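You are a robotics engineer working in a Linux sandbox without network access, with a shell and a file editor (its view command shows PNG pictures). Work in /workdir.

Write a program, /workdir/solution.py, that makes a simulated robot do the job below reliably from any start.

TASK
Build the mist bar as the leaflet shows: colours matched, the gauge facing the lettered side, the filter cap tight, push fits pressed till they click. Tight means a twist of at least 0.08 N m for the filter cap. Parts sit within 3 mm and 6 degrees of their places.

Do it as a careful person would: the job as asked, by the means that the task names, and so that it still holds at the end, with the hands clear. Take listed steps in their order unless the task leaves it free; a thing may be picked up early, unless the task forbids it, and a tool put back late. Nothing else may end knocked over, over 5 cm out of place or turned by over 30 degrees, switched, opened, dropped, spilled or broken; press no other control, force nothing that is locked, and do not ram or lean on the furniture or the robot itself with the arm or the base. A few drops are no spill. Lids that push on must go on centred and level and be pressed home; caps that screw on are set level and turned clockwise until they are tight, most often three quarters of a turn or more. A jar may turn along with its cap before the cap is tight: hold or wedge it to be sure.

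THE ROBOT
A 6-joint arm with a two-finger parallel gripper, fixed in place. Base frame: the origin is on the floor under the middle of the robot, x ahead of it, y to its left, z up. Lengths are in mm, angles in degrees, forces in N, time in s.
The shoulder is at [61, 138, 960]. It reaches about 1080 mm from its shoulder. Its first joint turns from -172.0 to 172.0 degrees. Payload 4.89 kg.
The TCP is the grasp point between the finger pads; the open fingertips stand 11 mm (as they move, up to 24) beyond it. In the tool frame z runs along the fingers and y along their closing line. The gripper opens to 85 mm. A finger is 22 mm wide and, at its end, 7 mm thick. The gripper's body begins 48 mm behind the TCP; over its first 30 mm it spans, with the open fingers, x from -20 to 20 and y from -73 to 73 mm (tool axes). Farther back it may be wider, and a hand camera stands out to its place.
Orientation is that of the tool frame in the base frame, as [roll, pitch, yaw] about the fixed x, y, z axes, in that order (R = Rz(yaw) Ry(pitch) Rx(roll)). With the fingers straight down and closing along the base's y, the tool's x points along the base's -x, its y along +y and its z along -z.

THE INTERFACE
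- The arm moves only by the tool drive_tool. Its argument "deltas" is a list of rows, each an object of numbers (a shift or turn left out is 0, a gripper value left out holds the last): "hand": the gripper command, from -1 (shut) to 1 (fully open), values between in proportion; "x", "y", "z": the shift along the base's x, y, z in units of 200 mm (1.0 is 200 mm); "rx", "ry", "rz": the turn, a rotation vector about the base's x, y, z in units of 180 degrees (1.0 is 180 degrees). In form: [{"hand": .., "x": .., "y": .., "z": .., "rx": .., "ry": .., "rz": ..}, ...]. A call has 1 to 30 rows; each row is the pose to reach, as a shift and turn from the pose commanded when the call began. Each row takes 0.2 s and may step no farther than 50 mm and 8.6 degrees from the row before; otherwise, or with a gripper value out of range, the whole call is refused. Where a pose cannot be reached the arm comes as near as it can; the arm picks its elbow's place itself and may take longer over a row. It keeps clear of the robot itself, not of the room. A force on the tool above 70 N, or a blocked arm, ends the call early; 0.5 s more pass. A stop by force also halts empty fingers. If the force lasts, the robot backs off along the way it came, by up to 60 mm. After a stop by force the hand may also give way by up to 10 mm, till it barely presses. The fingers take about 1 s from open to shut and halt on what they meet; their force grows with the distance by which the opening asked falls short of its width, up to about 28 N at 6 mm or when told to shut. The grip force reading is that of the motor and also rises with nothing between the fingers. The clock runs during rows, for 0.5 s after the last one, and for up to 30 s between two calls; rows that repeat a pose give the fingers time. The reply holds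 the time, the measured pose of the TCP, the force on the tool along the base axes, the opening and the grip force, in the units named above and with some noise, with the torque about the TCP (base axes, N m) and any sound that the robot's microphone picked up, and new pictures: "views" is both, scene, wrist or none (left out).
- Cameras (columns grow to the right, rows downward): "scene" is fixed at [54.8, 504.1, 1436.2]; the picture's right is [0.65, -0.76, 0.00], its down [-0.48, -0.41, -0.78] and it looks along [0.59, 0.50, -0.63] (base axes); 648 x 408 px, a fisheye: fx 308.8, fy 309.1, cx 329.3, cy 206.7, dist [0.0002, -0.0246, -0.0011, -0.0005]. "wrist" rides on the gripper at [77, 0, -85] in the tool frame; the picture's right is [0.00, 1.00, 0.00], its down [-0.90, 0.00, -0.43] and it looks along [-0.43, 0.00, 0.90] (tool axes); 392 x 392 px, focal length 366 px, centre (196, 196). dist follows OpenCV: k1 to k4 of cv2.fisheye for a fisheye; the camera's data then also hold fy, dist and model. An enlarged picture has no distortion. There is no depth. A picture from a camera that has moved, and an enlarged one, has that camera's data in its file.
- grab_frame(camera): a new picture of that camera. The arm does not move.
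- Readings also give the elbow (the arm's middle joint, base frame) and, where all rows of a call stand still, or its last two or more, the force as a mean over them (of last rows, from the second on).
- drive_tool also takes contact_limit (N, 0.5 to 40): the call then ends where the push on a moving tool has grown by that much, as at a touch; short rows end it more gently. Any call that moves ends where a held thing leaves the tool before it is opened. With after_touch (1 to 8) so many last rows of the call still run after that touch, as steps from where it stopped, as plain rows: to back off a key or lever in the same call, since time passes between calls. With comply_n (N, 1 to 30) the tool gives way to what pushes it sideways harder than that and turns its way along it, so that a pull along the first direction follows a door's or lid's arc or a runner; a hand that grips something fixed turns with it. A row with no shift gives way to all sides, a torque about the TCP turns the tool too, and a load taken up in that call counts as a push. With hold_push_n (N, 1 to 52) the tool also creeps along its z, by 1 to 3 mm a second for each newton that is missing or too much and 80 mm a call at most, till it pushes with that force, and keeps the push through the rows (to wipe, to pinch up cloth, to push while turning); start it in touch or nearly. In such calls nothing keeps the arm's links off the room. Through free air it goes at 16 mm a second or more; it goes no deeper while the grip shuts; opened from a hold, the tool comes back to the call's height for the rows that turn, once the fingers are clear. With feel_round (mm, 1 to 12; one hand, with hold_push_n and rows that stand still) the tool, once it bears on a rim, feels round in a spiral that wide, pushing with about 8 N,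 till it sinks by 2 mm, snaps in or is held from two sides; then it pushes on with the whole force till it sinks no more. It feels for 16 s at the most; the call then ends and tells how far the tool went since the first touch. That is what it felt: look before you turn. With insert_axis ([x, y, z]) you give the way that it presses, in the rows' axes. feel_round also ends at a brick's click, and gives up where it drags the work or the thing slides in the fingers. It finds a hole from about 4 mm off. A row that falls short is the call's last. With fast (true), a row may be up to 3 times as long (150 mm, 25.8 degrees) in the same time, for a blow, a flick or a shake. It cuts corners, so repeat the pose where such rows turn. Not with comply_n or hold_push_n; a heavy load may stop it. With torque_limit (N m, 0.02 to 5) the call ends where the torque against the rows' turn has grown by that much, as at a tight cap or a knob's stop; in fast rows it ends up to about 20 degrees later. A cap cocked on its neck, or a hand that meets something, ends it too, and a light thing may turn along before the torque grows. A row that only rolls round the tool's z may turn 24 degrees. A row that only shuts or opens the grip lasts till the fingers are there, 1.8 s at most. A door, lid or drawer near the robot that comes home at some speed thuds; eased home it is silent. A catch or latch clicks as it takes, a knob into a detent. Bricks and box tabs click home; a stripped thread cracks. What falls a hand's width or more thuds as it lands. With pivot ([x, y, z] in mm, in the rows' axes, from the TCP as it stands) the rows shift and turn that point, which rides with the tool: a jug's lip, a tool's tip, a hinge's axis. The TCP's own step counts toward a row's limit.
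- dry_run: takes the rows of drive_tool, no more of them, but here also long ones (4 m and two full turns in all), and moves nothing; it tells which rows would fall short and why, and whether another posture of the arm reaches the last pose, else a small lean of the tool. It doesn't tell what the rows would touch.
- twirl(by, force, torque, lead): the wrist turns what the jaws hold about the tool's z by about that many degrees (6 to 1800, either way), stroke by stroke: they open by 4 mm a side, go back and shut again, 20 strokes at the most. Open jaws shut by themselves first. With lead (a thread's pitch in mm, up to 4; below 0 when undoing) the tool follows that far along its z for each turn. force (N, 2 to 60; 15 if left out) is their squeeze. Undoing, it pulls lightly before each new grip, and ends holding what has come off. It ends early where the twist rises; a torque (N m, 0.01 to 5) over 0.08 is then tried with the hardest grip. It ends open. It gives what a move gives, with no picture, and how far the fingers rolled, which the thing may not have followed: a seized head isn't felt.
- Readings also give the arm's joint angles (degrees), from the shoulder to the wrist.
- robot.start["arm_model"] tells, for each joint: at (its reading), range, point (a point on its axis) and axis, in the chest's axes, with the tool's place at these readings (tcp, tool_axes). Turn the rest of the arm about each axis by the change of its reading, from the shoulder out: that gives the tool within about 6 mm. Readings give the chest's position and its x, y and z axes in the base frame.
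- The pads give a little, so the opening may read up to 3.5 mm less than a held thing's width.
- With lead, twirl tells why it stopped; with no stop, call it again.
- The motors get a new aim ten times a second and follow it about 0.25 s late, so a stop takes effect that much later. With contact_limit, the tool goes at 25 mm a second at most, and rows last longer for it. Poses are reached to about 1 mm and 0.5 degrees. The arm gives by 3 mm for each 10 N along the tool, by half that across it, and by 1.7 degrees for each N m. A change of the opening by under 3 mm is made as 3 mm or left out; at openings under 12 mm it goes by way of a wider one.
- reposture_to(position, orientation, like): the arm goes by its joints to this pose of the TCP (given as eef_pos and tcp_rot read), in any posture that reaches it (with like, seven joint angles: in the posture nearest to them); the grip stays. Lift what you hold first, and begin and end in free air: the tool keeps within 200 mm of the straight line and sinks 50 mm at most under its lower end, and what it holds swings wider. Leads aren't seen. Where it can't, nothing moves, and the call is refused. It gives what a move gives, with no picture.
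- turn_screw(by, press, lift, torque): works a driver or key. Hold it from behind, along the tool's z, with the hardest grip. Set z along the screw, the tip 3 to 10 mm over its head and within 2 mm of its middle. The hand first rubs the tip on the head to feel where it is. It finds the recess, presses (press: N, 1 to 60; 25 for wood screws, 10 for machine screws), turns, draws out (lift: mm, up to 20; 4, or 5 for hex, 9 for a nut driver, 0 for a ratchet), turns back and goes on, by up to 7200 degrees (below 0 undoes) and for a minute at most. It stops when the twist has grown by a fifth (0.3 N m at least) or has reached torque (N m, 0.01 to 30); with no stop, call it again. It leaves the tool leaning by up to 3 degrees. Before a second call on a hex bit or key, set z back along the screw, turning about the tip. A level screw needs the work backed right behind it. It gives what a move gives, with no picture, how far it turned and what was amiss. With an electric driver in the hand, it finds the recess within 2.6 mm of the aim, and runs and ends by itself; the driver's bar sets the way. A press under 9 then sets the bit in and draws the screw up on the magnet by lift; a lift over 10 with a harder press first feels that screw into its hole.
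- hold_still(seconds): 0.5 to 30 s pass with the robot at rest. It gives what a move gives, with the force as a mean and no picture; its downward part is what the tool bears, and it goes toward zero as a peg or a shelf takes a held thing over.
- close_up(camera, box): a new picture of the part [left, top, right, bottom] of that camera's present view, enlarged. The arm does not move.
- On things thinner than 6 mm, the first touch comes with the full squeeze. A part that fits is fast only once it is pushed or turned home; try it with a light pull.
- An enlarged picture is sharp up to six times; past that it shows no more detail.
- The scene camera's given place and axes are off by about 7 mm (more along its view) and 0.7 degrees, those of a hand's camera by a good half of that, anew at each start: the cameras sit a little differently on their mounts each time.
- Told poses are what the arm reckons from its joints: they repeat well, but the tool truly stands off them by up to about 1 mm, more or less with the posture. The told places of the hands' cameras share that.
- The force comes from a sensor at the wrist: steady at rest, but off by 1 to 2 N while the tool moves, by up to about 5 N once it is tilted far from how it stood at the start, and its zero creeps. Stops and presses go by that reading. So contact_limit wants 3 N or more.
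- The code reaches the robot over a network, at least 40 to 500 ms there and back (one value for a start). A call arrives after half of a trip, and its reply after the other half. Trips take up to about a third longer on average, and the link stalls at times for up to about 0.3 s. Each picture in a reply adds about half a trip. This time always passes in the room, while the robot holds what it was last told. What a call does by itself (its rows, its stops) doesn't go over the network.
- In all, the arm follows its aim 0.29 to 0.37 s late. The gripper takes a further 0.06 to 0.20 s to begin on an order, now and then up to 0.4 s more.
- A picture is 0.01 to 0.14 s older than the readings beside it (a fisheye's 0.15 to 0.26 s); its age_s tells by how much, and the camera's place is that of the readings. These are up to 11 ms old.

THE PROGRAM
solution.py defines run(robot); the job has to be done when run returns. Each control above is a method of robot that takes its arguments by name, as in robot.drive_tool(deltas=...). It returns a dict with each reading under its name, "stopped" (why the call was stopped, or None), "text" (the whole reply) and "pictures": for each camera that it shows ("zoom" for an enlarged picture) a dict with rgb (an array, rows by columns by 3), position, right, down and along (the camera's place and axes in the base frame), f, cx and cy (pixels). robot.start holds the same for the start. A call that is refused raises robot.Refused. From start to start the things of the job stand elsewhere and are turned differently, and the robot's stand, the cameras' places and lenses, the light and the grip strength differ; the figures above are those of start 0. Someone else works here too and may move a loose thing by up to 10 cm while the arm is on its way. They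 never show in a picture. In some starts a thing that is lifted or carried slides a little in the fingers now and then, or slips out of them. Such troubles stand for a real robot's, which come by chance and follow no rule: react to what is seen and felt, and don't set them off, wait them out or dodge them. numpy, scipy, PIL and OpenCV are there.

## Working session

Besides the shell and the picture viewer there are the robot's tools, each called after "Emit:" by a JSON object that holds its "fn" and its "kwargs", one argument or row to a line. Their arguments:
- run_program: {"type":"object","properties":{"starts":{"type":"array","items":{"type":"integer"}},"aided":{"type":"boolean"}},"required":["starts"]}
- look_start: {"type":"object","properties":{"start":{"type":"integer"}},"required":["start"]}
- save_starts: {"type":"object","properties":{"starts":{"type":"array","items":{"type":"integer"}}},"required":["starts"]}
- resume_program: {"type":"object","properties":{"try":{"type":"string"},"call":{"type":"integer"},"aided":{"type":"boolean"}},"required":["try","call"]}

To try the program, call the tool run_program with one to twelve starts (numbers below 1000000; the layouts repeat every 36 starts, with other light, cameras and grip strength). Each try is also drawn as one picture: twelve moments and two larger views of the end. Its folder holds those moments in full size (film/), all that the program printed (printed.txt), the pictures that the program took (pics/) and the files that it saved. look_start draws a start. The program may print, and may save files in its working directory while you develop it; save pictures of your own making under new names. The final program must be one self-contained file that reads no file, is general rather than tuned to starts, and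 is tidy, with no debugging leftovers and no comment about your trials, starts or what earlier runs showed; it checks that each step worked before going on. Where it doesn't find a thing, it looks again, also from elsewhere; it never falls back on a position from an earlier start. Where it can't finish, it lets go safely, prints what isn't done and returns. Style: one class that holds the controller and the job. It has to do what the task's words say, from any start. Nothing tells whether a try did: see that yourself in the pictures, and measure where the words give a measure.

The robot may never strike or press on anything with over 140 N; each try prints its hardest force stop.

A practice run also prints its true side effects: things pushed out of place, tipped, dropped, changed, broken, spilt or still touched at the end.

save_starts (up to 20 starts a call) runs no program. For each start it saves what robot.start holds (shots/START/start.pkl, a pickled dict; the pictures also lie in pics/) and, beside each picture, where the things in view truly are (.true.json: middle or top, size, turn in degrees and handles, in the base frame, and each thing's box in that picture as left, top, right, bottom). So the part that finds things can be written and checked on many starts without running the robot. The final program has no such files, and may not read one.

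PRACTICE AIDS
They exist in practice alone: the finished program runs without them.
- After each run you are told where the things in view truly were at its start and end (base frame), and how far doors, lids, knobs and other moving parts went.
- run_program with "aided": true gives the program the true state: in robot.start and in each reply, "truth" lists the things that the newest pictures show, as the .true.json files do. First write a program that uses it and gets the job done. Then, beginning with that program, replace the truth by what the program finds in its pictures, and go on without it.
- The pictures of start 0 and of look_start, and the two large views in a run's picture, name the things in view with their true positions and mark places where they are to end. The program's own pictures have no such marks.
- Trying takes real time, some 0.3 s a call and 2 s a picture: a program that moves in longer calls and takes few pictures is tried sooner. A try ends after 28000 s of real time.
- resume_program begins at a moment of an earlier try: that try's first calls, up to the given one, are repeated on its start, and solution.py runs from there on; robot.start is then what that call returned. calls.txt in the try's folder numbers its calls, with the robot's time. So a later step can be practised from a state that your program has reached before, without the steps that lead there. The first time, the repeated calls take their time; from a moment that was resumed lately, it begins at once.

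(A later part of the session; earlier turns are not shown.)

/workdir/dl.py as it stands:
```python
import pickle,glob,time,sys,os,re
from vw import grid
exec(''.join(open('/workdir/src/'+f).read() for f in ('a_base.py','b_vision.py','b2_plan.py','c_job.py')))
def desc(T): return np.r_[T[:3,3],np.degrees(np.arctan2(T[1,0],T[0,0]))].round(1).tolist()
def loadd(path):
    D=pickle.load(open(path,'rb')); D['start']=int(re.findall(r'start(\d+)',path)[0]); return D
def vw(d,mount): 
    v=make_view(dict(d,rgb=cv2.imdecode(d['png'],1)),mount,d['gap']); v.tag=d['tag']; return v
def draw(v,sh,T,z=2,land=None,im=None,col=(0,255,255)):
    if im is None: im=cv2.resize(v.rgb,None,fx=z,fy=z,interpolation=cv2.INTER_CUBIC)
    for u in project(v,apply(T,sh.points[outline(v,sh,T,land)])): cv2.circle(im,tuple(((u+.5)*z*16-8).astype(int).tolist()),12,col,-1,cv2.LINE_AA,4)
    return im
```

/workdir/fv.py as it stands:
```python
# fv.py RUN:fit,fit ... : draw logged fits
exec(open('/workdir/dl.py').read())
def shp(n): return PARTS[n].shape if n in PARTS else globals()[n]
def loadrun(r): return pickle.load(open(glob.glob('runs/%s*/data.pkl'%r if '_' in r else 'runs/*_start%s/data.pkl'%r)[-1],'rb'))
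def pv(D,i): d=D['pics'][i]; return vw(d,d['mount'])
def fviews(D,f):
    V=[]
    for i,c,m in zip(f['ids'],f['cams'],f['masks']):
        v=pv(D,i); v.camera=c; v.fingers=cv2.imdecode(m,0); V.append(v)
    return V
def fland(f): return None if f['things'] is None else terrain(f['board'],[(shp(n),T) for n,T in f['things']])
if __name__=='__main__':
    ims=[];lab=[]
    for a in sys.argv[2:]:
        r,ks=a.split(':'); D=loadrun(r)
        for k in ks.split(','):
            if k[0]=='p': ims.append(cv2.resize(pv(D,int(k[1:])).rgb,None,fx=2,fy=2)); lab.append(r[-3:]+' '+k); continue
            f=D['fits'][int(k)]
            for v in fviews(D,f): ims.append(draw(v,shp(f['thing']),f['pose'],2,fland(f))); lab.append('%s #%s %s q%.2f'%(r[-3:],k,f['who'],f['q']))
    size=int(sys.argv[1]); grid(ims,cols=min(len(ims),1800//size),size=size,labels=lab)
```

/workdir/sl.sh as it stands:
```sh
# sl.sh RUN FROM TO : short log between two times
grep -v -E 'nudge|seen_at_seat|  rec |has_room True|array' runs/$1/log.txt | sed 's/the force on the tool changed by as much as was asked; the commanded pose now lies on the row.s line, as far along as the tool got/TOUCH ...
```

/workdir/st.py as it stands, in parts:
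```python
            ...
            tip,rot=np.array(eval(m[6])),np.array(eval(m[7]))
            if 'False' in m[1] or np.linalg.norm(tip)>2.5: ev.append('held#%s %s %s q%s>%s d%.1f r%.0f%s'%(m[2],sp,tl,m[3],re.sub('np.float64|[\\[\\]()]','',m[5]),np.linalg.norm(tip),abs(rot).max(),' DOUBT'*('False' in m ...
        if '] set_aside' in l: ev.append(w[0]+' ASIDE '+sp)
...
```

View /workdir/tmp/a.png

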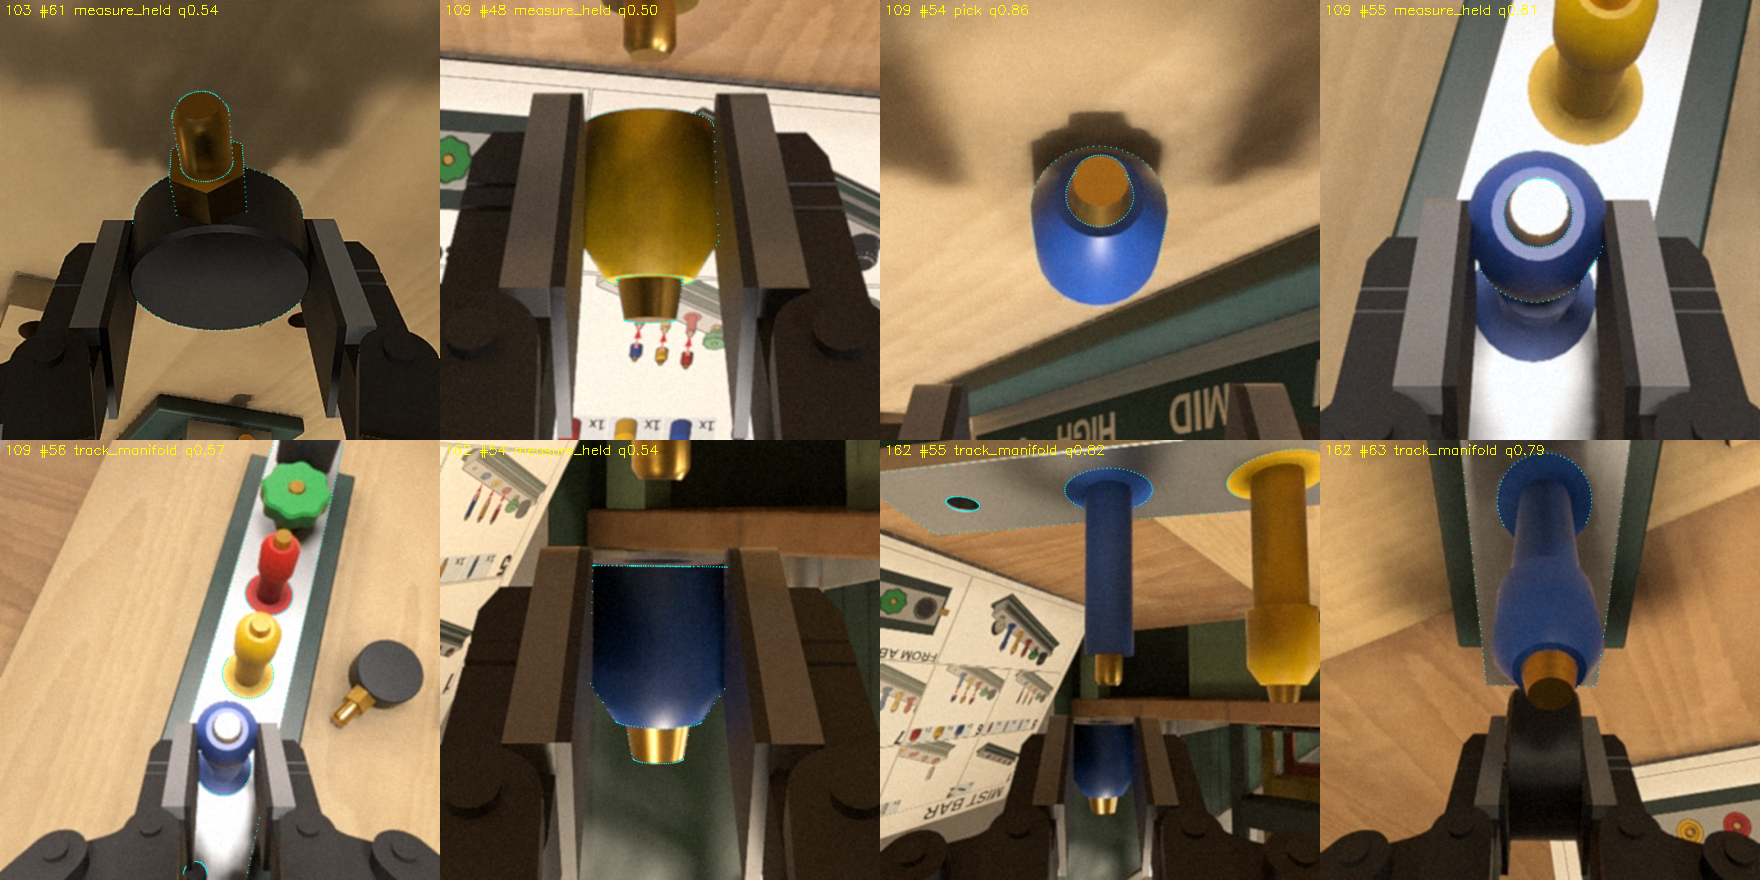

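Emit:
{"fn": "run_program", "kwargs": {
  "starts": [3110,3111,3112,3113,3114,3115,3116,3117,3118,3119]
}}

```text
start 3110: the program ran to its end; ended at 1081 s after 431 calls; force stops 0; side effects: none; picture: runs/043_start3110/film.png
truly, at the start (base frame, mm): mist bar manifold middle [578.0, 518.0, 760.0], turned -45.0 degrees; filter cartridge middle [259.0, 660.0, 754.0], turned 156.0 degrees; riser pipe middle [713.0, 288.0, 739.0], turned -170.0 degrees; mist nozzle middle [825.0, 342.0, 741.0], turned -102.0 degrees; riser pipe middle [759.0, 301.0, 763.0], turned -45.0 degrees; mist nozzle middle [554.0, 311.0, 729.0], turned 0.0 degrees; riser pipe middle [801.0, 259.0, 769.0], turned -45.0 degrees; mist nozzle middle [749.0, 220.0, 741.0], turned -125.0 degrees; filter cap middle [274.0, 579.0, 735.0], turned 106.0 degrees; valve wheel middle [570.0, 684.0, 743.0], turned 126.0 degrees; pressure gauge middle [356.0, 512.0, 737.0], turned 40.0 degrees; mist bar board middle [589.0, 521.0, 732.0], turned -45.0 degrees
truly, at the end (base frame, mm): mist bar manifold middle [577.0, 517.0, 760.0], turned -45.0 degrees; riser pipe middle [563.0, 531.0, 782.0], turned -95.0 degrees; mist nozzle middle [563.0, 531.0, 811.0], turned 110.0 degrees; riser pipe middle [599.0, 496.0, 788.0], turned -11.0 degrees; mist nozzle middle [599.0, 496.0, 823.0], turned -135.0 degrees; riser pipe middle [634.0, 460.0, 794.0], turned -11.0 degrees; mist nozzle middle [634.0, 460.0, 835.0], turned -11.0 degrees; filter cap middle [493.0, 602.0, 786.0], turned 105.0 degrees; valve wheel middle [528.0, 566.0, 789.0], turned 45.0 degrees; pressure gauge middle [669.0, 425.0, 788.0], turned -44.0 degrees; mist bar board middle [589.0, 521.0, 732.0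], turned -45.0 degrees
The mist bar is built.
final leans [0.4, 0.2, 0.3]

start 3111: the program ran to its end; ended at 1046 s after 413 calls; force stops 0; side effects: none; picture: runs/043_start3111/film.png
truly, at the start (base frame, mm): mist bar manifold middle [521.0, 505.0, 760.0], turned 138.0 degrees; filter cartridge middle [312.0, 544.0, 754.0], turned 82.0 degrees; riser pipe middle [782.0, 315.0, 739.0], turned 169.0 degrees; mist nozzle middle [782.0, 482.0, 741.0], turned 130.0 degrees; riser pipe middle [717.0, 298.0, 763.0], turned -46.0 degrees; mist nozzle middle [366.0, 549.0, 742.0], turned 87.0 degrees; riser pipe middle [759.0, 255.0, 769.0], turned -46.0 degrees; mist nozzle middle [774.0, 418.0, 742.0], turned 175.0 degrees; filter cap middle [353.0, 646.0, 747.0], turned 32.0 degrees; valve wheel middle [547.0, 710.0, 743.0], turned -145.0 degrees; pressure gauge middle [224.0, 595.0, 732.0], turned -45.0 degrees
truly, at the end (base frame, mm): mist bar manifold middle [520.0, 505.0, 760.0], turned 138.0 degrees; riser pipe middle [535.0, 492.0, 782.0], turned 100.0 degrees; mist nozzle middle [535.0, 492.0, 811.0], turned -149.0 degrees; riser pipe middle [498.0, 525.0, 788.0], turned -20.0 degrees; mist nozzle middle [498.0, 525.0, 823.0], turned 27.0 degrees; riser pipe middle [461.0, 559.0, 794.0], turned -28.0 degrees; mist nozzle middle [461.0, 559.0, 835.0], turned -157.0 degrees; filter cap middle [609.0, 425.0, 786.0], turned -3.0 degrees; valve wheel middle [572.0, 458.0, 789.0], turned 138.0 degrees; pressure gauge middle [423.0, 592.0, 788.0], turned 139.0 degrees; mist bar board middle [551.0, 519.0, 732.0], turned -46.0 degrees
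The mist bar is built.
final leans [0.1, 0.4, 0.6]

start 3112: the program ran to its end; ended at 1113 s after 429 calls; force stops 0; side effects: none; picture: runs/043_start3112/film.png
truly, at the start (base frame, mm): mist bar manifold middle [513.0, 490.0, 760.0], turned -46.0 degrees; filter cartridge middle [250.0, 645.0, 754.0], turned -12.0 degrees; riser pipe middle [693.0, 313.0, 739.0], turned 118.0 degrees; riser pipe middle [690.0, 271.0, 763.0], turned -46.0 degrees; mist nozzle middle [769.0, 456.0, 741.0], turned 132.0 degrees; riser pipe middle [732.0, 228.0, 769.0], turned -46.0 degrees; mist nozzle middle [560.0, 260.0, 741.0], turned 31.0 degrees; filter cap middle [544.0, 623.0, 747.0], turned 70.0 degrees; pressure gauge middle [497.0, 682.0, 741.0], turned -34.0 degrees
truly, at the end (base frame, mm): mist bar manifold middle [514.0, 490.0, 760.0], turned -46.0 degrees; riser pipe middle [500.0, 504.0, 782.0], turned 2.0 degrees; mist nozzle middle [500.0, 504.0, 811.0], turned -111.0 degrees; riser pipe middle [535.0, 468.0, 788.0], turned -41.0 degrees; mist nozzle middle [535.0, 468.0, 823.0], turned -138.0 degrees; riser pipe middle [570.0, 432.0, 794.0], turned -44.0 degrees; mist nozzle middle [570.0, 432.0, 835.0], turned -135.0 degrees; filter cap middle [431.0, 576.0, 786.0], turned 78.0 degrees; valve wheel middle [466.0, 540.0, 789.0], turned -1.0 degrees; pressure gauge middle [604.0, 396.0, 788.0], turned -46.0 degrees; mist bar board middle [524.0, 493.0, 732.0], turned -46.0 degrees
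The mist bar is built.
final leans [1.8, 2.5, 0.7]

start 3113: the program ran to its end; ended at 1148 s after 448 calls; force stops 0; side effects: none; picture: runs/043_start3113/film.png
truly, at the start (base frame, mm): mist bar manifold middle [576.0, 581.0, 760.0], turned -68.0 degrees; filter cartridge middle [531.0, 383.0, 728.0], turned -44.0 degrees; riser pipe middle [728.0, 361.0, 739.0], turned -139.0 degrees; mist nozzle middle [489.0, 473.0, 741.0], turned -132.0 degrees; riser pipe middle [773.0, 349.0, 763.0], turned -45.0 degrees; mist nozzle middle [596.0, 303.0, 729.0], turned -109.0 degrees; riser pipe middle [815.0, 306.0, 769.0], turned -45.0 degrees; filter cap middle [414.0, 784.0, 747.0], turned 60.0 degrees; valve wheel middle [858.0, 413.0, 743.0], turned -174.0 degrees; pressure gauge middle [261.0, 675.0, 741.0], turned 141.0 degrees
truly, at the end (base frame, mm): mist bar manifold middle [576.0, 581.0, 760.0], turned -68.0 degrees; riser pipe middle [568.0, 599.0, 782.0], turned -143.0 degrees; mist nozzle middle [568.0, 599.0, 811.0], turned -121.0 degrees; riser pipe middle [587.0, 552.0, 788.0], turned -10.0 degrees; mist nozzle middle [587.0, 552.0, 823.0], turned -151.0 degrees; riser pipe middle [606.0, 506.0, 794.0], turned -14.0 degrees; mist nozzle middle [606.0, 506.0, 835.0], turned -27.0 degrees; filter cap middle [530.0, 691.0, 786.0], turned 67.0 degrees; valve wheel middle [549.0, 645.0, 789.0], turned -112.0 degrees; pressure gauge middle [625.0, 460.0, 788.0], turned -67.0 degrees; mist bar board middle [603.0, 568.0, 732.0], turned -45.0 degrees
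truly, parts that move: saucers drawer slides from 0 (shut) to 270 (open) mm: 0 at the start, 0 to 0 on the way, 0 at the end
The mist bar is built.
final leans [0.6, 0.1, 0.5]

start 3114: the program ran to its end; ended at 1071 s after 425 calls; force stops 0; side effects: none; picture: runs/043_start3114/film.png
truly, at the start (base frame, mm): mist bar manifold middle [628.0, 550.0, 760.0], turned 96.0 degrees; filter cartridge middle [496.0, 381.0, 754.0], turned -53.0 degrees; riser pipe middle [732.0, 292.0, 739.0], turned 108.0 degrees; mist nozzle middle [764.0, 379.0, 741.0], turned 117.0 degrees; riser pipe middle [773.0, 278.0, 763.0], turned -45.0 degrees; mist nozzle middle [589.0, 235.0, 729.0], turned -10.0 degrees; riser pipe middle [815.0, 236.0, 769.0], turned -45.0 degrees; filter cap middle [289.0, 665.0, 747.0], turned 104.0 degrees; valve wheel middle [861.0, 349.0, 743.0], turned 13.0 degrees; pressure gauge middle [455.0, 468.0, 741.0], turned -113.0 degrees; mist bar board middle [603.0, 497.0, 732.0], turned -45.0 degrees
truly, at the end (base frame, mm): mist bar manifold middle [627.0, 549.0, 760.0], turned 96.0 degrees; riser pipe middle [629.0, 530.0, 782.0], turned 149.0 degrees; mist nozzle middle [629.0, 530.0, 811.0], turned -99.0 degrees; riser pipe middle [624.0, 580.0, 788.0], turned -33.0 degrees; mist nozzle middle [624.0, 580.0, 823.0], turned -166.0 degrees; riser pipe middle [619.0, 629.0, 794.0], turned -28.0 degrees; mist nozzle middle [619.0, 630.0, 835.0], turned -178.0 degrees; filter cap middle [640.0, 431.0, 786.0], turned 64.0 degrees; valve wheel middle [635.0, 480.0, 789.0], turned 51.0 degrees; pressure gauge middle [614.0, 679.0, 788.0], turned 96.0 degrees; mist bar board middle [603.0, 497.0, 732.0], turned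 -45.0 degrees; mist bar leaflet middle [974.0, 796.0, 853.0], turned -46.0 degrees
The mist bar is built.
final leans [0.2, 0.4, 1.2]

start 3115: the program ran to its end; ended at 1393 s after 409 calls; force stops 0; side effects: none; picture: runs/043_start3115/film.png
truly, at the start (base frame, mm): mist bar manifold middle [705.0, 495.0, 760.0], turned -48.0 degrees; filter cartridge middle [462.0, 546.0, 754.0], turned -12.0 degrees; riser pipe middle [841.0, 293.0, 739.0], turned 24.0 degrees; mist nozzle middle [856.0, 122.0, 741.0], turned -26.0 degrees; riser pipe middle [874.0, 270.0, 763.0], turned -48.0 degrees; mist nozzle middle [683.0, 233.0, 729.0], turned 122.0 degrees; riser pipe middle [914.0, 226.0, 769.0], turned -48.0 degrees; mist nozzle middle [750.0, 335.0, 741.0], turned 74.0 degrees; valve wheel middle [768.0, 595.0, 743.0], turned -10.0 degrees; pressure gauge middle [573.0, 758.0, 741.0], turned 14.0 degrees
truly, at the end (base frame, mm): mist bar manifold middle [705.0, 495.0, 760.0], turned -48.0 degrees; filter cartridge middle [591.0, 572.0, 762.0], turned -22.0 degrees; riser pipe middle [842.0, 292.0, 739.0], turned -63.0 degrees; mist nozzle middle [855.0, 120.0, 741.0], turned -112.0 degrees; riser pipe middle [874.0, 270.0, 763.0], turned -48.0 degrees; mist nozzle middle [683.0, 233.0, 729.0], turned 122.0 degrees; riser pipe middle [914.0, 226.0, 769.0], turned -48.0 degrees; mist nozzle middle [748.0, 336.0, 742.0], turned 164.0 degrees; valve wheel middle [768.0, 595.0, 743.0], turned -10.0 degrees; pressure gauge middle [573.0, 758.0, 741.0], turned 14.0 degrees; mist bar leaflet middle [1012.0, 766.0, 853.0], turned -58.0 degrees; mist bar board middle [716.0, 498.0, 732.0], turned -48.0 degrees
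Not done: filter cartridge, filter cap, valve wheel, red riser, yellow riser, blue riser, red nozzle, yellow nozzle, blue nozzle, gauge
final leans []

start 3116: the program ran to its end; ended at 1218 s after 484 calls; force stops 0; side effects: none; picture: runs/043_start3116/film.png
truly, at the start (base frame, mm): mist bar manifold middle [639.0, 477.0, 760.0], turned -45.0 degrees; riser pipe middle [825.0, 214.0, 739.0], turned -53.0 degrees; mist nozzle middle [663.0, 180.0, 729.0], turned 149.0 degrees; riser pipe middle [819.0, 261.0, 763.0], turned -45.0 degrees; mist nozzle middle [892.0, 257.0, 741.0], turned -118.0 degrees; riser pipe middle [861.0, 219.0, 769.0], turned -45.0 degrees; mist nozzle middle [822.0, 67.0, 729.0], turned 11.0 degrees; valve wheel middle [804.0, 506.0, 743.0], turned -77.0 degrees; pressure gauge middle [560.0, 409.0, 741.0], turned 93.0 degrees
truly, at the end (base frame, mm): mist bar manifold middle [639.0, 477.0, 760.0], turned -45.0 degrees; riser pipe middle [625.0, 491.0, 782.0], turned -122.0 degrees; mist nozzle middle [625.0, 491.0, 811.0], turned 98.0 degrees; riser pipe middle [660.0, 456.0, 788.0], turned -45.0 degrees; mist nozzle middle [660.0, 456.0, 823.0], turned -164.0 degrees; riser pipe middle [696.0, 420.0, 794.0], turned -9.0 degrees; mist nozzle middle [696.0, 420.0, 835.0], turned 69.0 degrees; filter cap middle [554.0, 562.0, 786.0], turned -116.0 degrees; valve wheel middle [590.0, 527.0, 789.0], turned -123.0 degrees; pressure gauge middle [731.0, 385.0, 788.0], turned -43.0 degrees; mist bar board middle [650.0, 480.0, 732.0], turned -45.0 degrees
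The mist bar is built.
final leans [0.3, 0.7, 0.3]

start 3117: the program ran to its end; ended at 1036 s after 441 calls; force stops 0; side effects: none; picture: runs/043_start3117/film.png
truly, at the start (base frame, mm): mist bar manifold middle [715.0, 558.0, 760.0], turned -47.0 degrees; filter cartridge middle [426.0, 784.0, 754.0], turned 16.0 degrees; riser pipe middle [859.0, 358.0, 739.0], turned 36.0 degrees; mist nozzle middle [951.0, 536.0, 741.0], turned 47.0 degrees; riser pipe middle [889.0, 337.0, 763.0], turned -47.0 degrees; mist nozzle middle [599.0, 437.0, 729.0], turned 174.0 degrees; riser pipe middle [930.0, 294.0, 769.0], turned -47.0 degrees; mist nozzle middle [805.0, 364.0, 741.0], turned 113.0 degrees; filter cap middle [483.0, 603.0, 747.0], turned -8.0 degrees; valve wheel middle [488.0, 744.0, 743.0], turned 110.0 degrees; pressure gauge middle [585.0, 697.0, 741.0], turned -110.0 degrees; mist bar board middle [726.0, 561.0, 732.0], turned -47.0 degrees
truly, at the end (base frame, mm): mist bar manifold middle [715.0, 558.0, 760.0], turned -47.0 degrees; riser pipe middle [701.0, 573.0, 782.0], turned -43.0 degrees; mist nozzle middle [701.0, 573.0, 811.0], turned -141.0 degrees; riser pipe middle [736.0, 536.0, 788.0], turned -27.0 degrees; mist nozzle middle [736.0, 536.0, 823.0], turned 112.0 degrees; riser pipe middle [770.0, 500.0, 794.0], turned -37.0 degrees; mist nozzle middle [770.0, 500.0, 835.0], turned -119.0 degrees; filter cap middle [632.0, 645.0, 786.0], turned -15.0 degrees; valve wheel middle [667.0, 609.0, 789.0], turned 96.0 degrees; pressure gauge middle [804.0, 464.0, 788.0], turned -46.0 degrees; mist bar board middle [726.0, 561.0, 732.0], turned -47.0 degrees
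truly, parts that move: saucers drawer slides from 0 (shut) to 270 (open) mm: 0 at the start, 0 to 0 on the way, 0 at the end
The mist bar is built.
final leans [0.3, 0.2, 0.0]

start 3118: the program ran to its end; ended at 1036 s after 437 calls; force stops 0; side effects: none; picture: runs/043_start3118/film.png
truly, at the start (base frame, mm): mist bar manifold middle [639.0, 401.0, 760.0], turned -145.0 degrees; filter cartridge middle [465.0, 696.0, 754.0], turned -158.0 degrees; riser pipe middle [775.0, 257.0, 739.0], turned -39.0 degrees; mist nozzle middle [822.0, 417.0, 741.0], turned -60.0 degrees; riser pipe middle [808.0, 243.0, 763.0], turned -45.0 degrees; mist nozzle middle [818.0, 548.0, 729.0], turned 32.0 degrees; riser pipe middle [851.0, 200.0, 769.0], turned -45.0 degrees; mist nozzle middle [900.0, 380.0, 741.0], turned -115.0 degrees; filter cap middle [411.0, 441.0, 742.0], turned 172.0 degrees; valve wheel middle [638.0, 660.0, 743.0], turned -76.0 degrees; pressure gauge middle [549.0, 553.0, 741.0], turned -104.0 degrees
truly, at the end (base frame, mm): mist bar manifold middle [640.0, 400.0, 760.0], turned -145.0 degrees; riser pipe middle [656.0, 411.0, 782.0], turned -89.0 degrees; mist nozzle middle [656.0, 411.0, 811.0], turned 147.0 degrees; riser pipe middle [615.0, 383.0, 788.0], turned -39.0 degrees; mist nozzle middle [615.0, 383.0, 823.0], turned 130.0 degrees; riser pipe middle [574.0, 354.0, 794.0], turned -36.0 degrees; mist nozzle middle [574.0, 354.0, 835.0], turned -129.0 degrees; filter cap middle [737.0, 469.0, 786.0], turned 148.0 degrees; valve wheel middle [696.0, 440.0, 789.0], turned -96.0 degrees; pressure gauge middle [533.0, 325.0, 788.0], turned -145.0 degrees; mist bar board middle [639.0, 462.0, 732.0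], turned -45.0 degrees
The mist bar is built.
final leans [0.3, 0.6, 0.6]

start 3119: the program ran to its end; ended at 1115 s after 461 calls; force stops 0; side effects: none; picture: runs/043_start3119/film.png
truly, at the start (base frame, mm): mist bar manifold middle [664.0, 412.0, 760.0], turned -44.0 degrees; filter cartridge middle [616.0, 642.0, 754.0], turned 113.0 degrees; riser pipe middle [841.0, 158.0, 739.0], turned 37.0 degrees; mist nozzle middle [968.0, 164.0, 741.0], turned -75.0 degrees; riser pipe middle [850.0, 201.0, 763.0], turned -44.0 degrees; mist nozzle middle [853.0, 339.0, 741.0], turned 128.0 degrees; riser pipe middle [893.0, 159.0, 769.0], turned -44.0 degrees; mist nozzle middle [642.0, 296.0, 741.0], turned 79.0 degrees; filter cap middle [429.0, 627.0, 747.0], turned 50.0 degrees; valve wheel middle [463.0, 397.0, 743.0], turned -96.0 degrees; pressure gauge middle [612.0, 368.0, 741.0], turned -161.0 degrees
truly, at the end (base frame, mm): mist bar manifold middle [664.0, 412.0, 760.0], turned -44.0 degrees; riser pipe middle [650.0, 426.0, 782.0], turned -34.0 degrees; mist nozzle middle [650.0, 426.0, 811.0], turned 81.0 degrees; riser pipe middle [686.0, 391.0, 788.0], turned -41.0 degrees; mist nozzle middle [686.0, 391.0, 823.0], turned 90.0 degrees; riser pipe middle [722.0, 357.0, 794.0], turned -21.0 degrees; mist nozzle middle [722.0, 357.0, 835.0], turned -112.0 degrees; filter cap middle [577.0, 495.0, 786.0], turned 15.0 degrees; valve wheel middle [613.0, 460.0, 789.0], turned -133.0 degrees; pressure gauge middle [758.0, 322.0, 788.0], turned -43.0 degrees; mist bar board middle [675.0, 415.0, 732.0], turned -44.0 degrees
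truly, parts that move: saucers drawer slides from 0 (shut) to 270 (open) mm: 0 at the start, 0 to 0 on the way, 0 at the end
The mist bar is built.
final leans [0.4, 0.9, 0.5]
```

```bash
cd /workdir; python st.py 043 30 | cut -c1-300 | head -10; grep -v -E 'nudge|seen_at_seat|has_room True|array' runs/043_start3115/log.txt | sed 's/the force on the tool changed by as much as was asked; the commanded pose now lies on the row.s line, as far along as the tool got/TOUCH/; s/np.float64//g' | cut -c1-170 | awk '$1>270' | head -110
```

```text
start3110 1080.8 101 plans 14 | SLIP@593.3 yris; 595.2 ASIDE yris; 610.1 confirm False; 635.2 pick False; held#64 ggau 44>45 w40 q0.84>0.9 d2.6 r2
start3111 1045.8 91 plans 12 | held#56 bnoz 29>60 w19 q0.56>0.84 d2.8 r2
start3112 1112.3 94 plans 13 | SLIP@283.4 fcar; 289.5 pick False; 306.7 search True; pick#10 fcap q0.66; pick#16 vwhe q0.60; pick#60 ggau q0.02; 993.6 pick False; 1013.3 search True
start3113 1147.0 81 plans 12 | feel fcar
start3114 1070.4 76 plans 12 | reach@1030.5
start3115 1392.5 291 plans 2 | SLIP@293.5 fcar; 296.7 ASIDE fcar; 312.6 confirm False; 525.1 search_top False; 786.8 search True; 1018.6 search_top False; 1386.5 search False
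start3116 1217.8 105 plans 15 | SLIP@687.2 bris; 688.9 ASIDE bris; 749.8 search True; pick#36 bris q0.51; held#37 bris 8>14 w15 q0.32>0.78 d5.2 r6; SLIP@945.4 bnoz; 948.7 lay_down False; 948.7 ASIDE bnoz; 971.2 search True
start3117 1036.2 88 plans 13 | reach@999.0
start3118 1036.2 88 plans 13 | pick#9 fcap q0.60; SLIP@866.0 bnoz; 871.0 pick False; 890.1 search True
start3119 1114.6 99 plans 14 | 280.0 ASIDE rnoz; 300.9 search True
 273.9   rec blue riser q0.88 c0.26 m282 [913.6, 225.7, 769.3] tilt 0 pics [38, 39]
 273.9   rec blue nozzle q0.23 c0.34 m102 [915.6, 225.0, 758.0] tilt 179 pics [38, 39]
 273.9 [91] get_bearings (True, [])
 273.9 [91] secure None
 273.9 [91] plan filter cartridge tilt 0>0 w16 cost1.4/5.5 open 32,32 final
 285.6   fit#3 pick filter cartridge q0.81 shown 130 d [-0.0, 0.2, 0.0] rot [-0.0, 0.0, 0.1]
 289.5 [95] lower (0.5, 'F', [-0.4, 0.1, 0.2], 'gap', 32.4)
 293.5 [97] pick filter cartridge True
 293.5 [97] unhidden 0.0
 293.5     call 98 drive_tool stopped in row 13: the held thing left the tool; the commanded pose is now the measured one F [0.0, 0.1, 0.9] gap 0.0
 296.7 [98] fit_in filter cartridge False
 296.7 [98] set_aside [623.8, 583.8, 859.1, -179.7, 0.2, -147.0]
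 300.4 [100] carry filter cartridge (False, 'left at', [-125.4, -0.7, 67.5])
 312.6   fit#4 track_manifold MANIFOLD_TOP q0.77 shown 810 d [-0.1, 0.0, -0.0] rot [-0.0, 0.0, -0.1]
 312.6 [105] look_at_seat filter cartridge None
 312.6 [105] confirm filter cartridge False
 345.4   rec filter cartridge q0.45 c1.00 m1050 [1003.8, 598.0, 748.2] tilt 87 pics [44, 45]
 345.4   rec filter cap q0.22 c0.99 m530 [1024.4, 594.0, 735.5] tilt 95 pics [44, 45]
 345.4   rec gauge q0.16 c0.99 m643 [1025.7, 606.7, 732.6] tilt 82 pics [44, 45]
 408.9   rec filter cartridge q0.50 c0.99 m1150 [1020.9, 576.1, 742.9] tilt 90 pics [54, 55]
 408.9   rec filter cap q0.18 c0.99 m914 [1043.4, 562.6, 737.0] tilt 86 pics [54, 55]
 408.9   rec gauge q0.17 c0.97 m861 [1054.4, 566.9, 741.5] tilt 94 pics [54, 55]
 430.1   rec filter cartridge q0.08 c0.53 m126 [1013.1, 578.9, 740.7] tilt 141 pics [56, 57]
 430.1   rec filter cap q0.08 c0.36 m186 [1012.2, 577.3, 747.8] tilt 43 pics [56, 57]
 430.1   rec gauge q0.16 c0.91 m487 [1011.9, 577.8, 760.3] tilt 16 pics [56, 57]
 448.2   rec filter cartridge q0.39 c0.99 m930 [999.5, 608.2, 744.4] tilt 91 pics [58, 59]
 448.2   rec filter cap q0.19 c0.99 m633 [1013.4, 609.0, 739.7] tilt 20 pics [58, 59]
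 448.2   rec gauge q0.18 c0.99 m608 [1012.7, 615.1, 744.7] tilt 82 pics [58, 59]
 471.8   fit#7 track_manifold MANIFOLD_TOP q0.83 shown 1013 d [0.1, 0.1, -0.1] rot [-0.0, 0.0, 0.1]
 498.2   fit#8 track_manifold MANIFOLD_TOP q0.87 shown 1280 d [-0.0, -0.0, 0.0] rot [-0.0, 0.0, 0.0]
 525.1   fit#9 track_manifold MANIFOLD_TOP q0.87 shown 1071 d [0.1, 0.3, 0.0] rot [-0.0, 0.0, -0.0]
 525.1 [163] search_top filter cartridge False
 561.6   rec filter cartridge q0.17 c0.98 m678 [701.7, 489.7, 770.4] tilt 92 pics [68, 69]
 561.6   rec filter cap q0.16 c0.86 m978 [692.6, 475.9, 767.7] tilt 171 pics [68, 69]
 561.6   rec gauge q0.20 c0.78 m1143 [703.9, 478.5, 761.1] tilt 88 pics [68, 69]
 576.9   rec filter cartridge q0.32 c0.95 m964 [658.3, 524.2, 768.8] tilt 88 pics [70, 71]
 576.9   rec filter cap q0.13 c0.74 m891 [658.9, 522.8, 779.1] tilt 112 pics [70, 71]
 576.9   rec gauge q0.21 c0.74 m1118 [659.0, 529.7, 778.4] tilt 118 pics [70, 71]
 593.5   rec filter cartridge q0.15 c0.96 m654 [707.9, 491.0, 769.8] tilt 94 pics [72, 73]
 593.5   rec filter cap q0.17 c0.80 m910 [690.8, 476.7, 767.7] tilt 66 pics [72, 73]
 593.5   rec gauge q0.36 c0.74 m989 [705.6, 478.3, 764.6] tilt 27 pics [72, 73]
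 610.1   rec filter cartridge q0.32 c0.92 m868 [764.8, 405.4, 770.3] tilt 72 pics [74, 75]
 610.1   rec filter cap q0.27 c0.89 m1161 [775.3, 407.0, 765.5] tilt 153 pics [74, 75]
 610.1   rec gauge q0.29 c0.93 m1071 [775.1, 395.9, 767.9] tilt 50 pics [74, 75]
 624.1   rec filter cartridge q0.23 c1.00 m697 [799.4, 397.0, 755.4] tilt 32 pics [76, 77]
 624.1   rec filter cap q0.17 c0.95 m1308 [793.5, 393.7, 770.7] tilt 52 pics [76, 77]
 624.1   rec gauge q0.19 c0.92 m1006 [799.9, 411.8, 753.7] tilt 59 pics [76, 77]
 641.0   rec filter cartridge q0.25 c0.94 m690 [629.8, 557.1, 786.2] tilt 139 pics [78, 79]
 641.0   rec filter cap q0.37 c0.80 m1431 [642.4, 564.6, 773.9] tilt 126 pics [78, 79]
 641.0   rec gauge q0.22 c0.70 m1080 [643.6, 558.8, 773.0] tilt 72 pics [78, 79]
 661.9   rec filter cartridge q0.62 c0.96 m1088 [664.6, 589.0, 749.2] tilt 92 pics [80, 81]
 661.9   rec filter cap q0.31 c0.86 m1160 [655.1, 584.9, 750.1] tilt 85 pics [80, 81]
 661.9   rec gauge q0.32 c0.71 m1264 [641.4, 583.9, 754.5] tilt 97 pics [80, 81]
 678.5   rec filter cartridge q0.54 c0.85 m975 [610.1, 577.4, 759.2] tilt 134 pics [82, 83]
 678.5   rec filter cap q0.22 c0.77 m180 [622.2, 557.2, 743.6] tilt 139 pics [82, 83]
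 678.5   rec gauge q0.27 c0.63 m830 [606.6, 579.0, 758.4] tilt 68 pics [82, 83]
 699.3   rec filter cartridge q0.35 c1.00 m918 [1014.8, 584.9, 742.9] tilt 88 pics [84, 85]
 699.3   rec filter cap q0.15 c0.99 m705 [1026.8, 588.2, 738.9] tilt 21 pics [84, 85]
 699.3   rec gauge q0.18 c0.99 m751 [1027.6, 598.1, 742.0] tilt 97 pics [84, 85]
 717.2   rec filter cartridge q0.35 c0.99 m764 [1026.3, 561.8, 745.0] tilt 126 pics [86, 87]
 717.2   rec filter cap q0.23 c0.99 m994 [1039.2, 563.8, 742.6] tilt 154 pics [86, 87]
 717.2   rec gauge q0.21 c0.98 m868 [1047.4, 567.4, 740.4] tilt 61 pics [86, 87]
 740.5   rec filter cartridge q0.26 c0.99 m908 [793.2, 397.1, 765.7] tilt 62 pics [88, 89]
 740.5   rec filter cap q0.18 c0.97 m1514 [790.1, 392.0, 777.9] tilt 23 pics [88, 89]
 740.5   rec gauge q0.39 c0.83 m1877 [780.5, 422.6, 757.7] tilt 77 pics [88, 89]
 756.2   rec filter cartridge q0.16 c0.97 m467 [741.9, 455.2, 770.6] tilt 88 pics [90, 91]
 756.2   rec filter cap q0.43 c0.84 m112 [720.2, 509.4, 735.0] tilt 84 pics [90, 91]
 756.2   rec gauge q0.22 c0.82 m612 [744.7, 457.2, 763.4] tilt 16 pics [90, 91]
 786.8   rec filter cartridge q0.64 c0.96 m1055 [695.4, 551.1, 738.4] tilt 89 pics [92, 93]
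 786.8   rec filter cap q0.21 c0.70 m300 [725.0, 502.4, 750.8] tilt 34 pics [92, 93]
 786.8   rec gauge q0.15 c0.33 m334 [725.2, 502.0, 771.5] tilt 129 pics [92, 93]
 786.8 [234] search filter cartridge True
 786.8 [234] plan filter cartridge None
 786.8 [234] rake filter cartridge None
 786.8 [234] make_room filter cartridge None
 824.1   rec filter cartridge q0.44 c0.99 m1034 [1012.5, 587.2, 744.6] tilt 90 pics [95, 96]
 824.1   rec filter cap q0.25 c0.98 m964 [1035.9, 574.6, 736.3] tilt 90 pics [95, 96]
 824.1   rec gauge q0.18 c0.99 m796 [1030.0, 583.9, 746.9] tilt 131 pics [95, 96]
 885.8   rec filter cartridge q0.18 c0.99 m579 [1031.0, 568.5, 735.0] tilt 83 pics [105, 106]
 885.8   rec filter cap q0.19 c0.97 m983 [1041.7, 563.7, 739.6] tilt 80 pics [105, 106]
 885.8   rec gauge q0.21 c0.98 m964 [1049.7, 571.7, 747.8] tilt 96 pics [105, 106]
 902.5   rec filter cartridge q0.45 c1.00 m1083 [1022.4, 574.8, 741.4] tilt 90 pics [107, 108]
 902.5   rec filter cap q0.20 c0.98 m985 [1042.9, 564.2, 736.5] tilt 87 pics [107, 108]
 902.5   rec gauge q0.18 c0.93 m891 [1047.9, 570.2, 737.5] tilt 67 pics [107, 108]
 927.2   rec filter cartridge q0.34 c0.99 m764 [1004.8, 608.6, 729.8] tilt 90 pics [109, 110]
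 927.2   rec filter cap q0.30 c0.98 m741 [1009.4, 607.2, 742.3] tilt 69 pics [109, 110]
 927.2   rec gauge q0.18 c1.00 m517 [1012.3, 620.4, 741.5] tilt 109 pics [109, 110]
 944.8   rec filter cartridge q0.23 c0.75 m282 [1039.4, 550.8, 735.6] tilt 123 pics [111, 112]
 944.8   rec filter cap q0.12 c0.09 m52 [1048.1, 540.5, 753.7] tilt 91 pics [111, 112]
 944.8   rec gauge q0.12 c0.51 m287 [1047.1, 545.5, 747.9] tilt 126 pics [111, 112]
 967.6   fit#10 track_manifold MANIFOLD_TOP q0.84 shown 1155 d [-0.2, -0.3, -0.1] rot [0.0, 0.0, 0.0]
 992.2   fit#11 track_manifold MANIFOLD_TOP q0.91 shown 1384 d [0.2, -0.1, -0.1] rot [-0.0, 0.0, 0.0]
1018.6   fit#12 track_manifold MANIFOLD_TOP q0.88 shown 1047 d [0.0, 0.3, -0.4] rot [0.0, 0.0, -0.0]
1018.6 [296] search_top filter cartridge False
1054.8   rec filter cartridge q0.22 c1.00 m433 [796.0, 394.2, 764.7] tilt 61 pics [121, 122]
1054.8   rec filter cap q0.16 c1.00 m755 [792.4, 395.8, 772.1] tilt 58 pics [121, 122]
1054.8   rec gauge q0.33 c0.73 m839 [793.4, 387.1, 752.7] tilt 86 pics [121, 122]
1075.9   rec filter cartridge q0.35 c0.99 m831 [782.3, 386.9, 765.7] tilt 62 pics [123, 124]
1075.9   rec filter cap q0.22 c0.99 m1385 [790.5, 393.4, 773.2] tilt 145 pics [123, 124]
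1075.9   rec gauge q0.20 c0.85 m1064 [793.0, 387.1, 765.7] tilt 37 pics [123, 124]
1104.9   rec filter cartridge q0.47 c0.98 m1264 [798.6, 395.8, 759.2] tilt 91 pics [125, 126]
1104.9   rec filter cap q0.20 c0.97 m1600 [792.2, 397.1, 770.7] tilt 60 pics [125, 126]
1104.9   rec gauge q0.27 c0.94 m1702 [772.4, 413.8, 777.7] tilt 128 pics [125, 126]
1121.5   rec filter cartridge q0.25 c0.98 m770 [632.6, 551.9, 762.3] tilt 65 pics [127, 128]
1121.5   rec filter cap q0.17 c0.77 m832 [636.8, 553.2, 774.2] tilt 69 pics [127, 128]
1121.5   rec gauge q0.44 c0.61 m991 [626.2, 560.0, 764.9] tilt 58 pics [127, 128]
1137.5   rec filter cartridge q0.19 c0.98 m644 [708.2, 491.6, 770.4] tilt 90 pics [129, 130]
1137.5   rec filter cap q0.25 c0.59 m850 [704.5, 486.9, 770.6] tilt 58 pics [129, 130]
1137.5   rec gauge q0.19 c0.58 m889 [705.4, 483.6, 775.2] tilt 98 pics [129, 130]
1149.7   rec filter cartridge q0.32 c1.00 m770 [679.9, 543.0, 773.9] tilt 161 pics [131, 132]
```

View /workdir/runs/043_start3115/film.png

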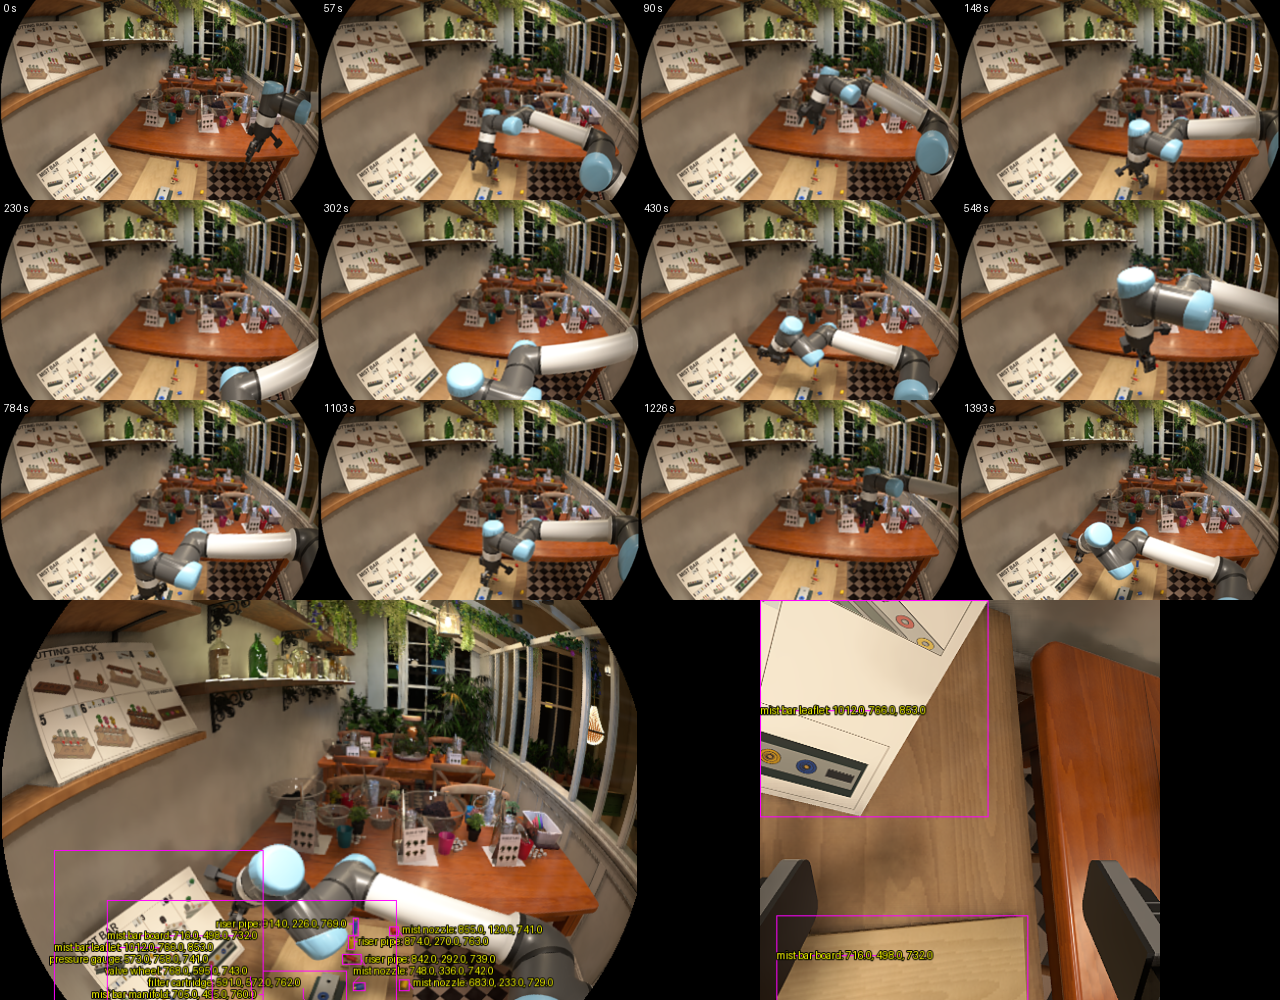

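```bash
cd /workdir && python fv.py 450 043_start3115:p41,p42,p43,p60,p61,p66,p67,p82,p83,p92,p93,p44
```

```text
(no output)
```

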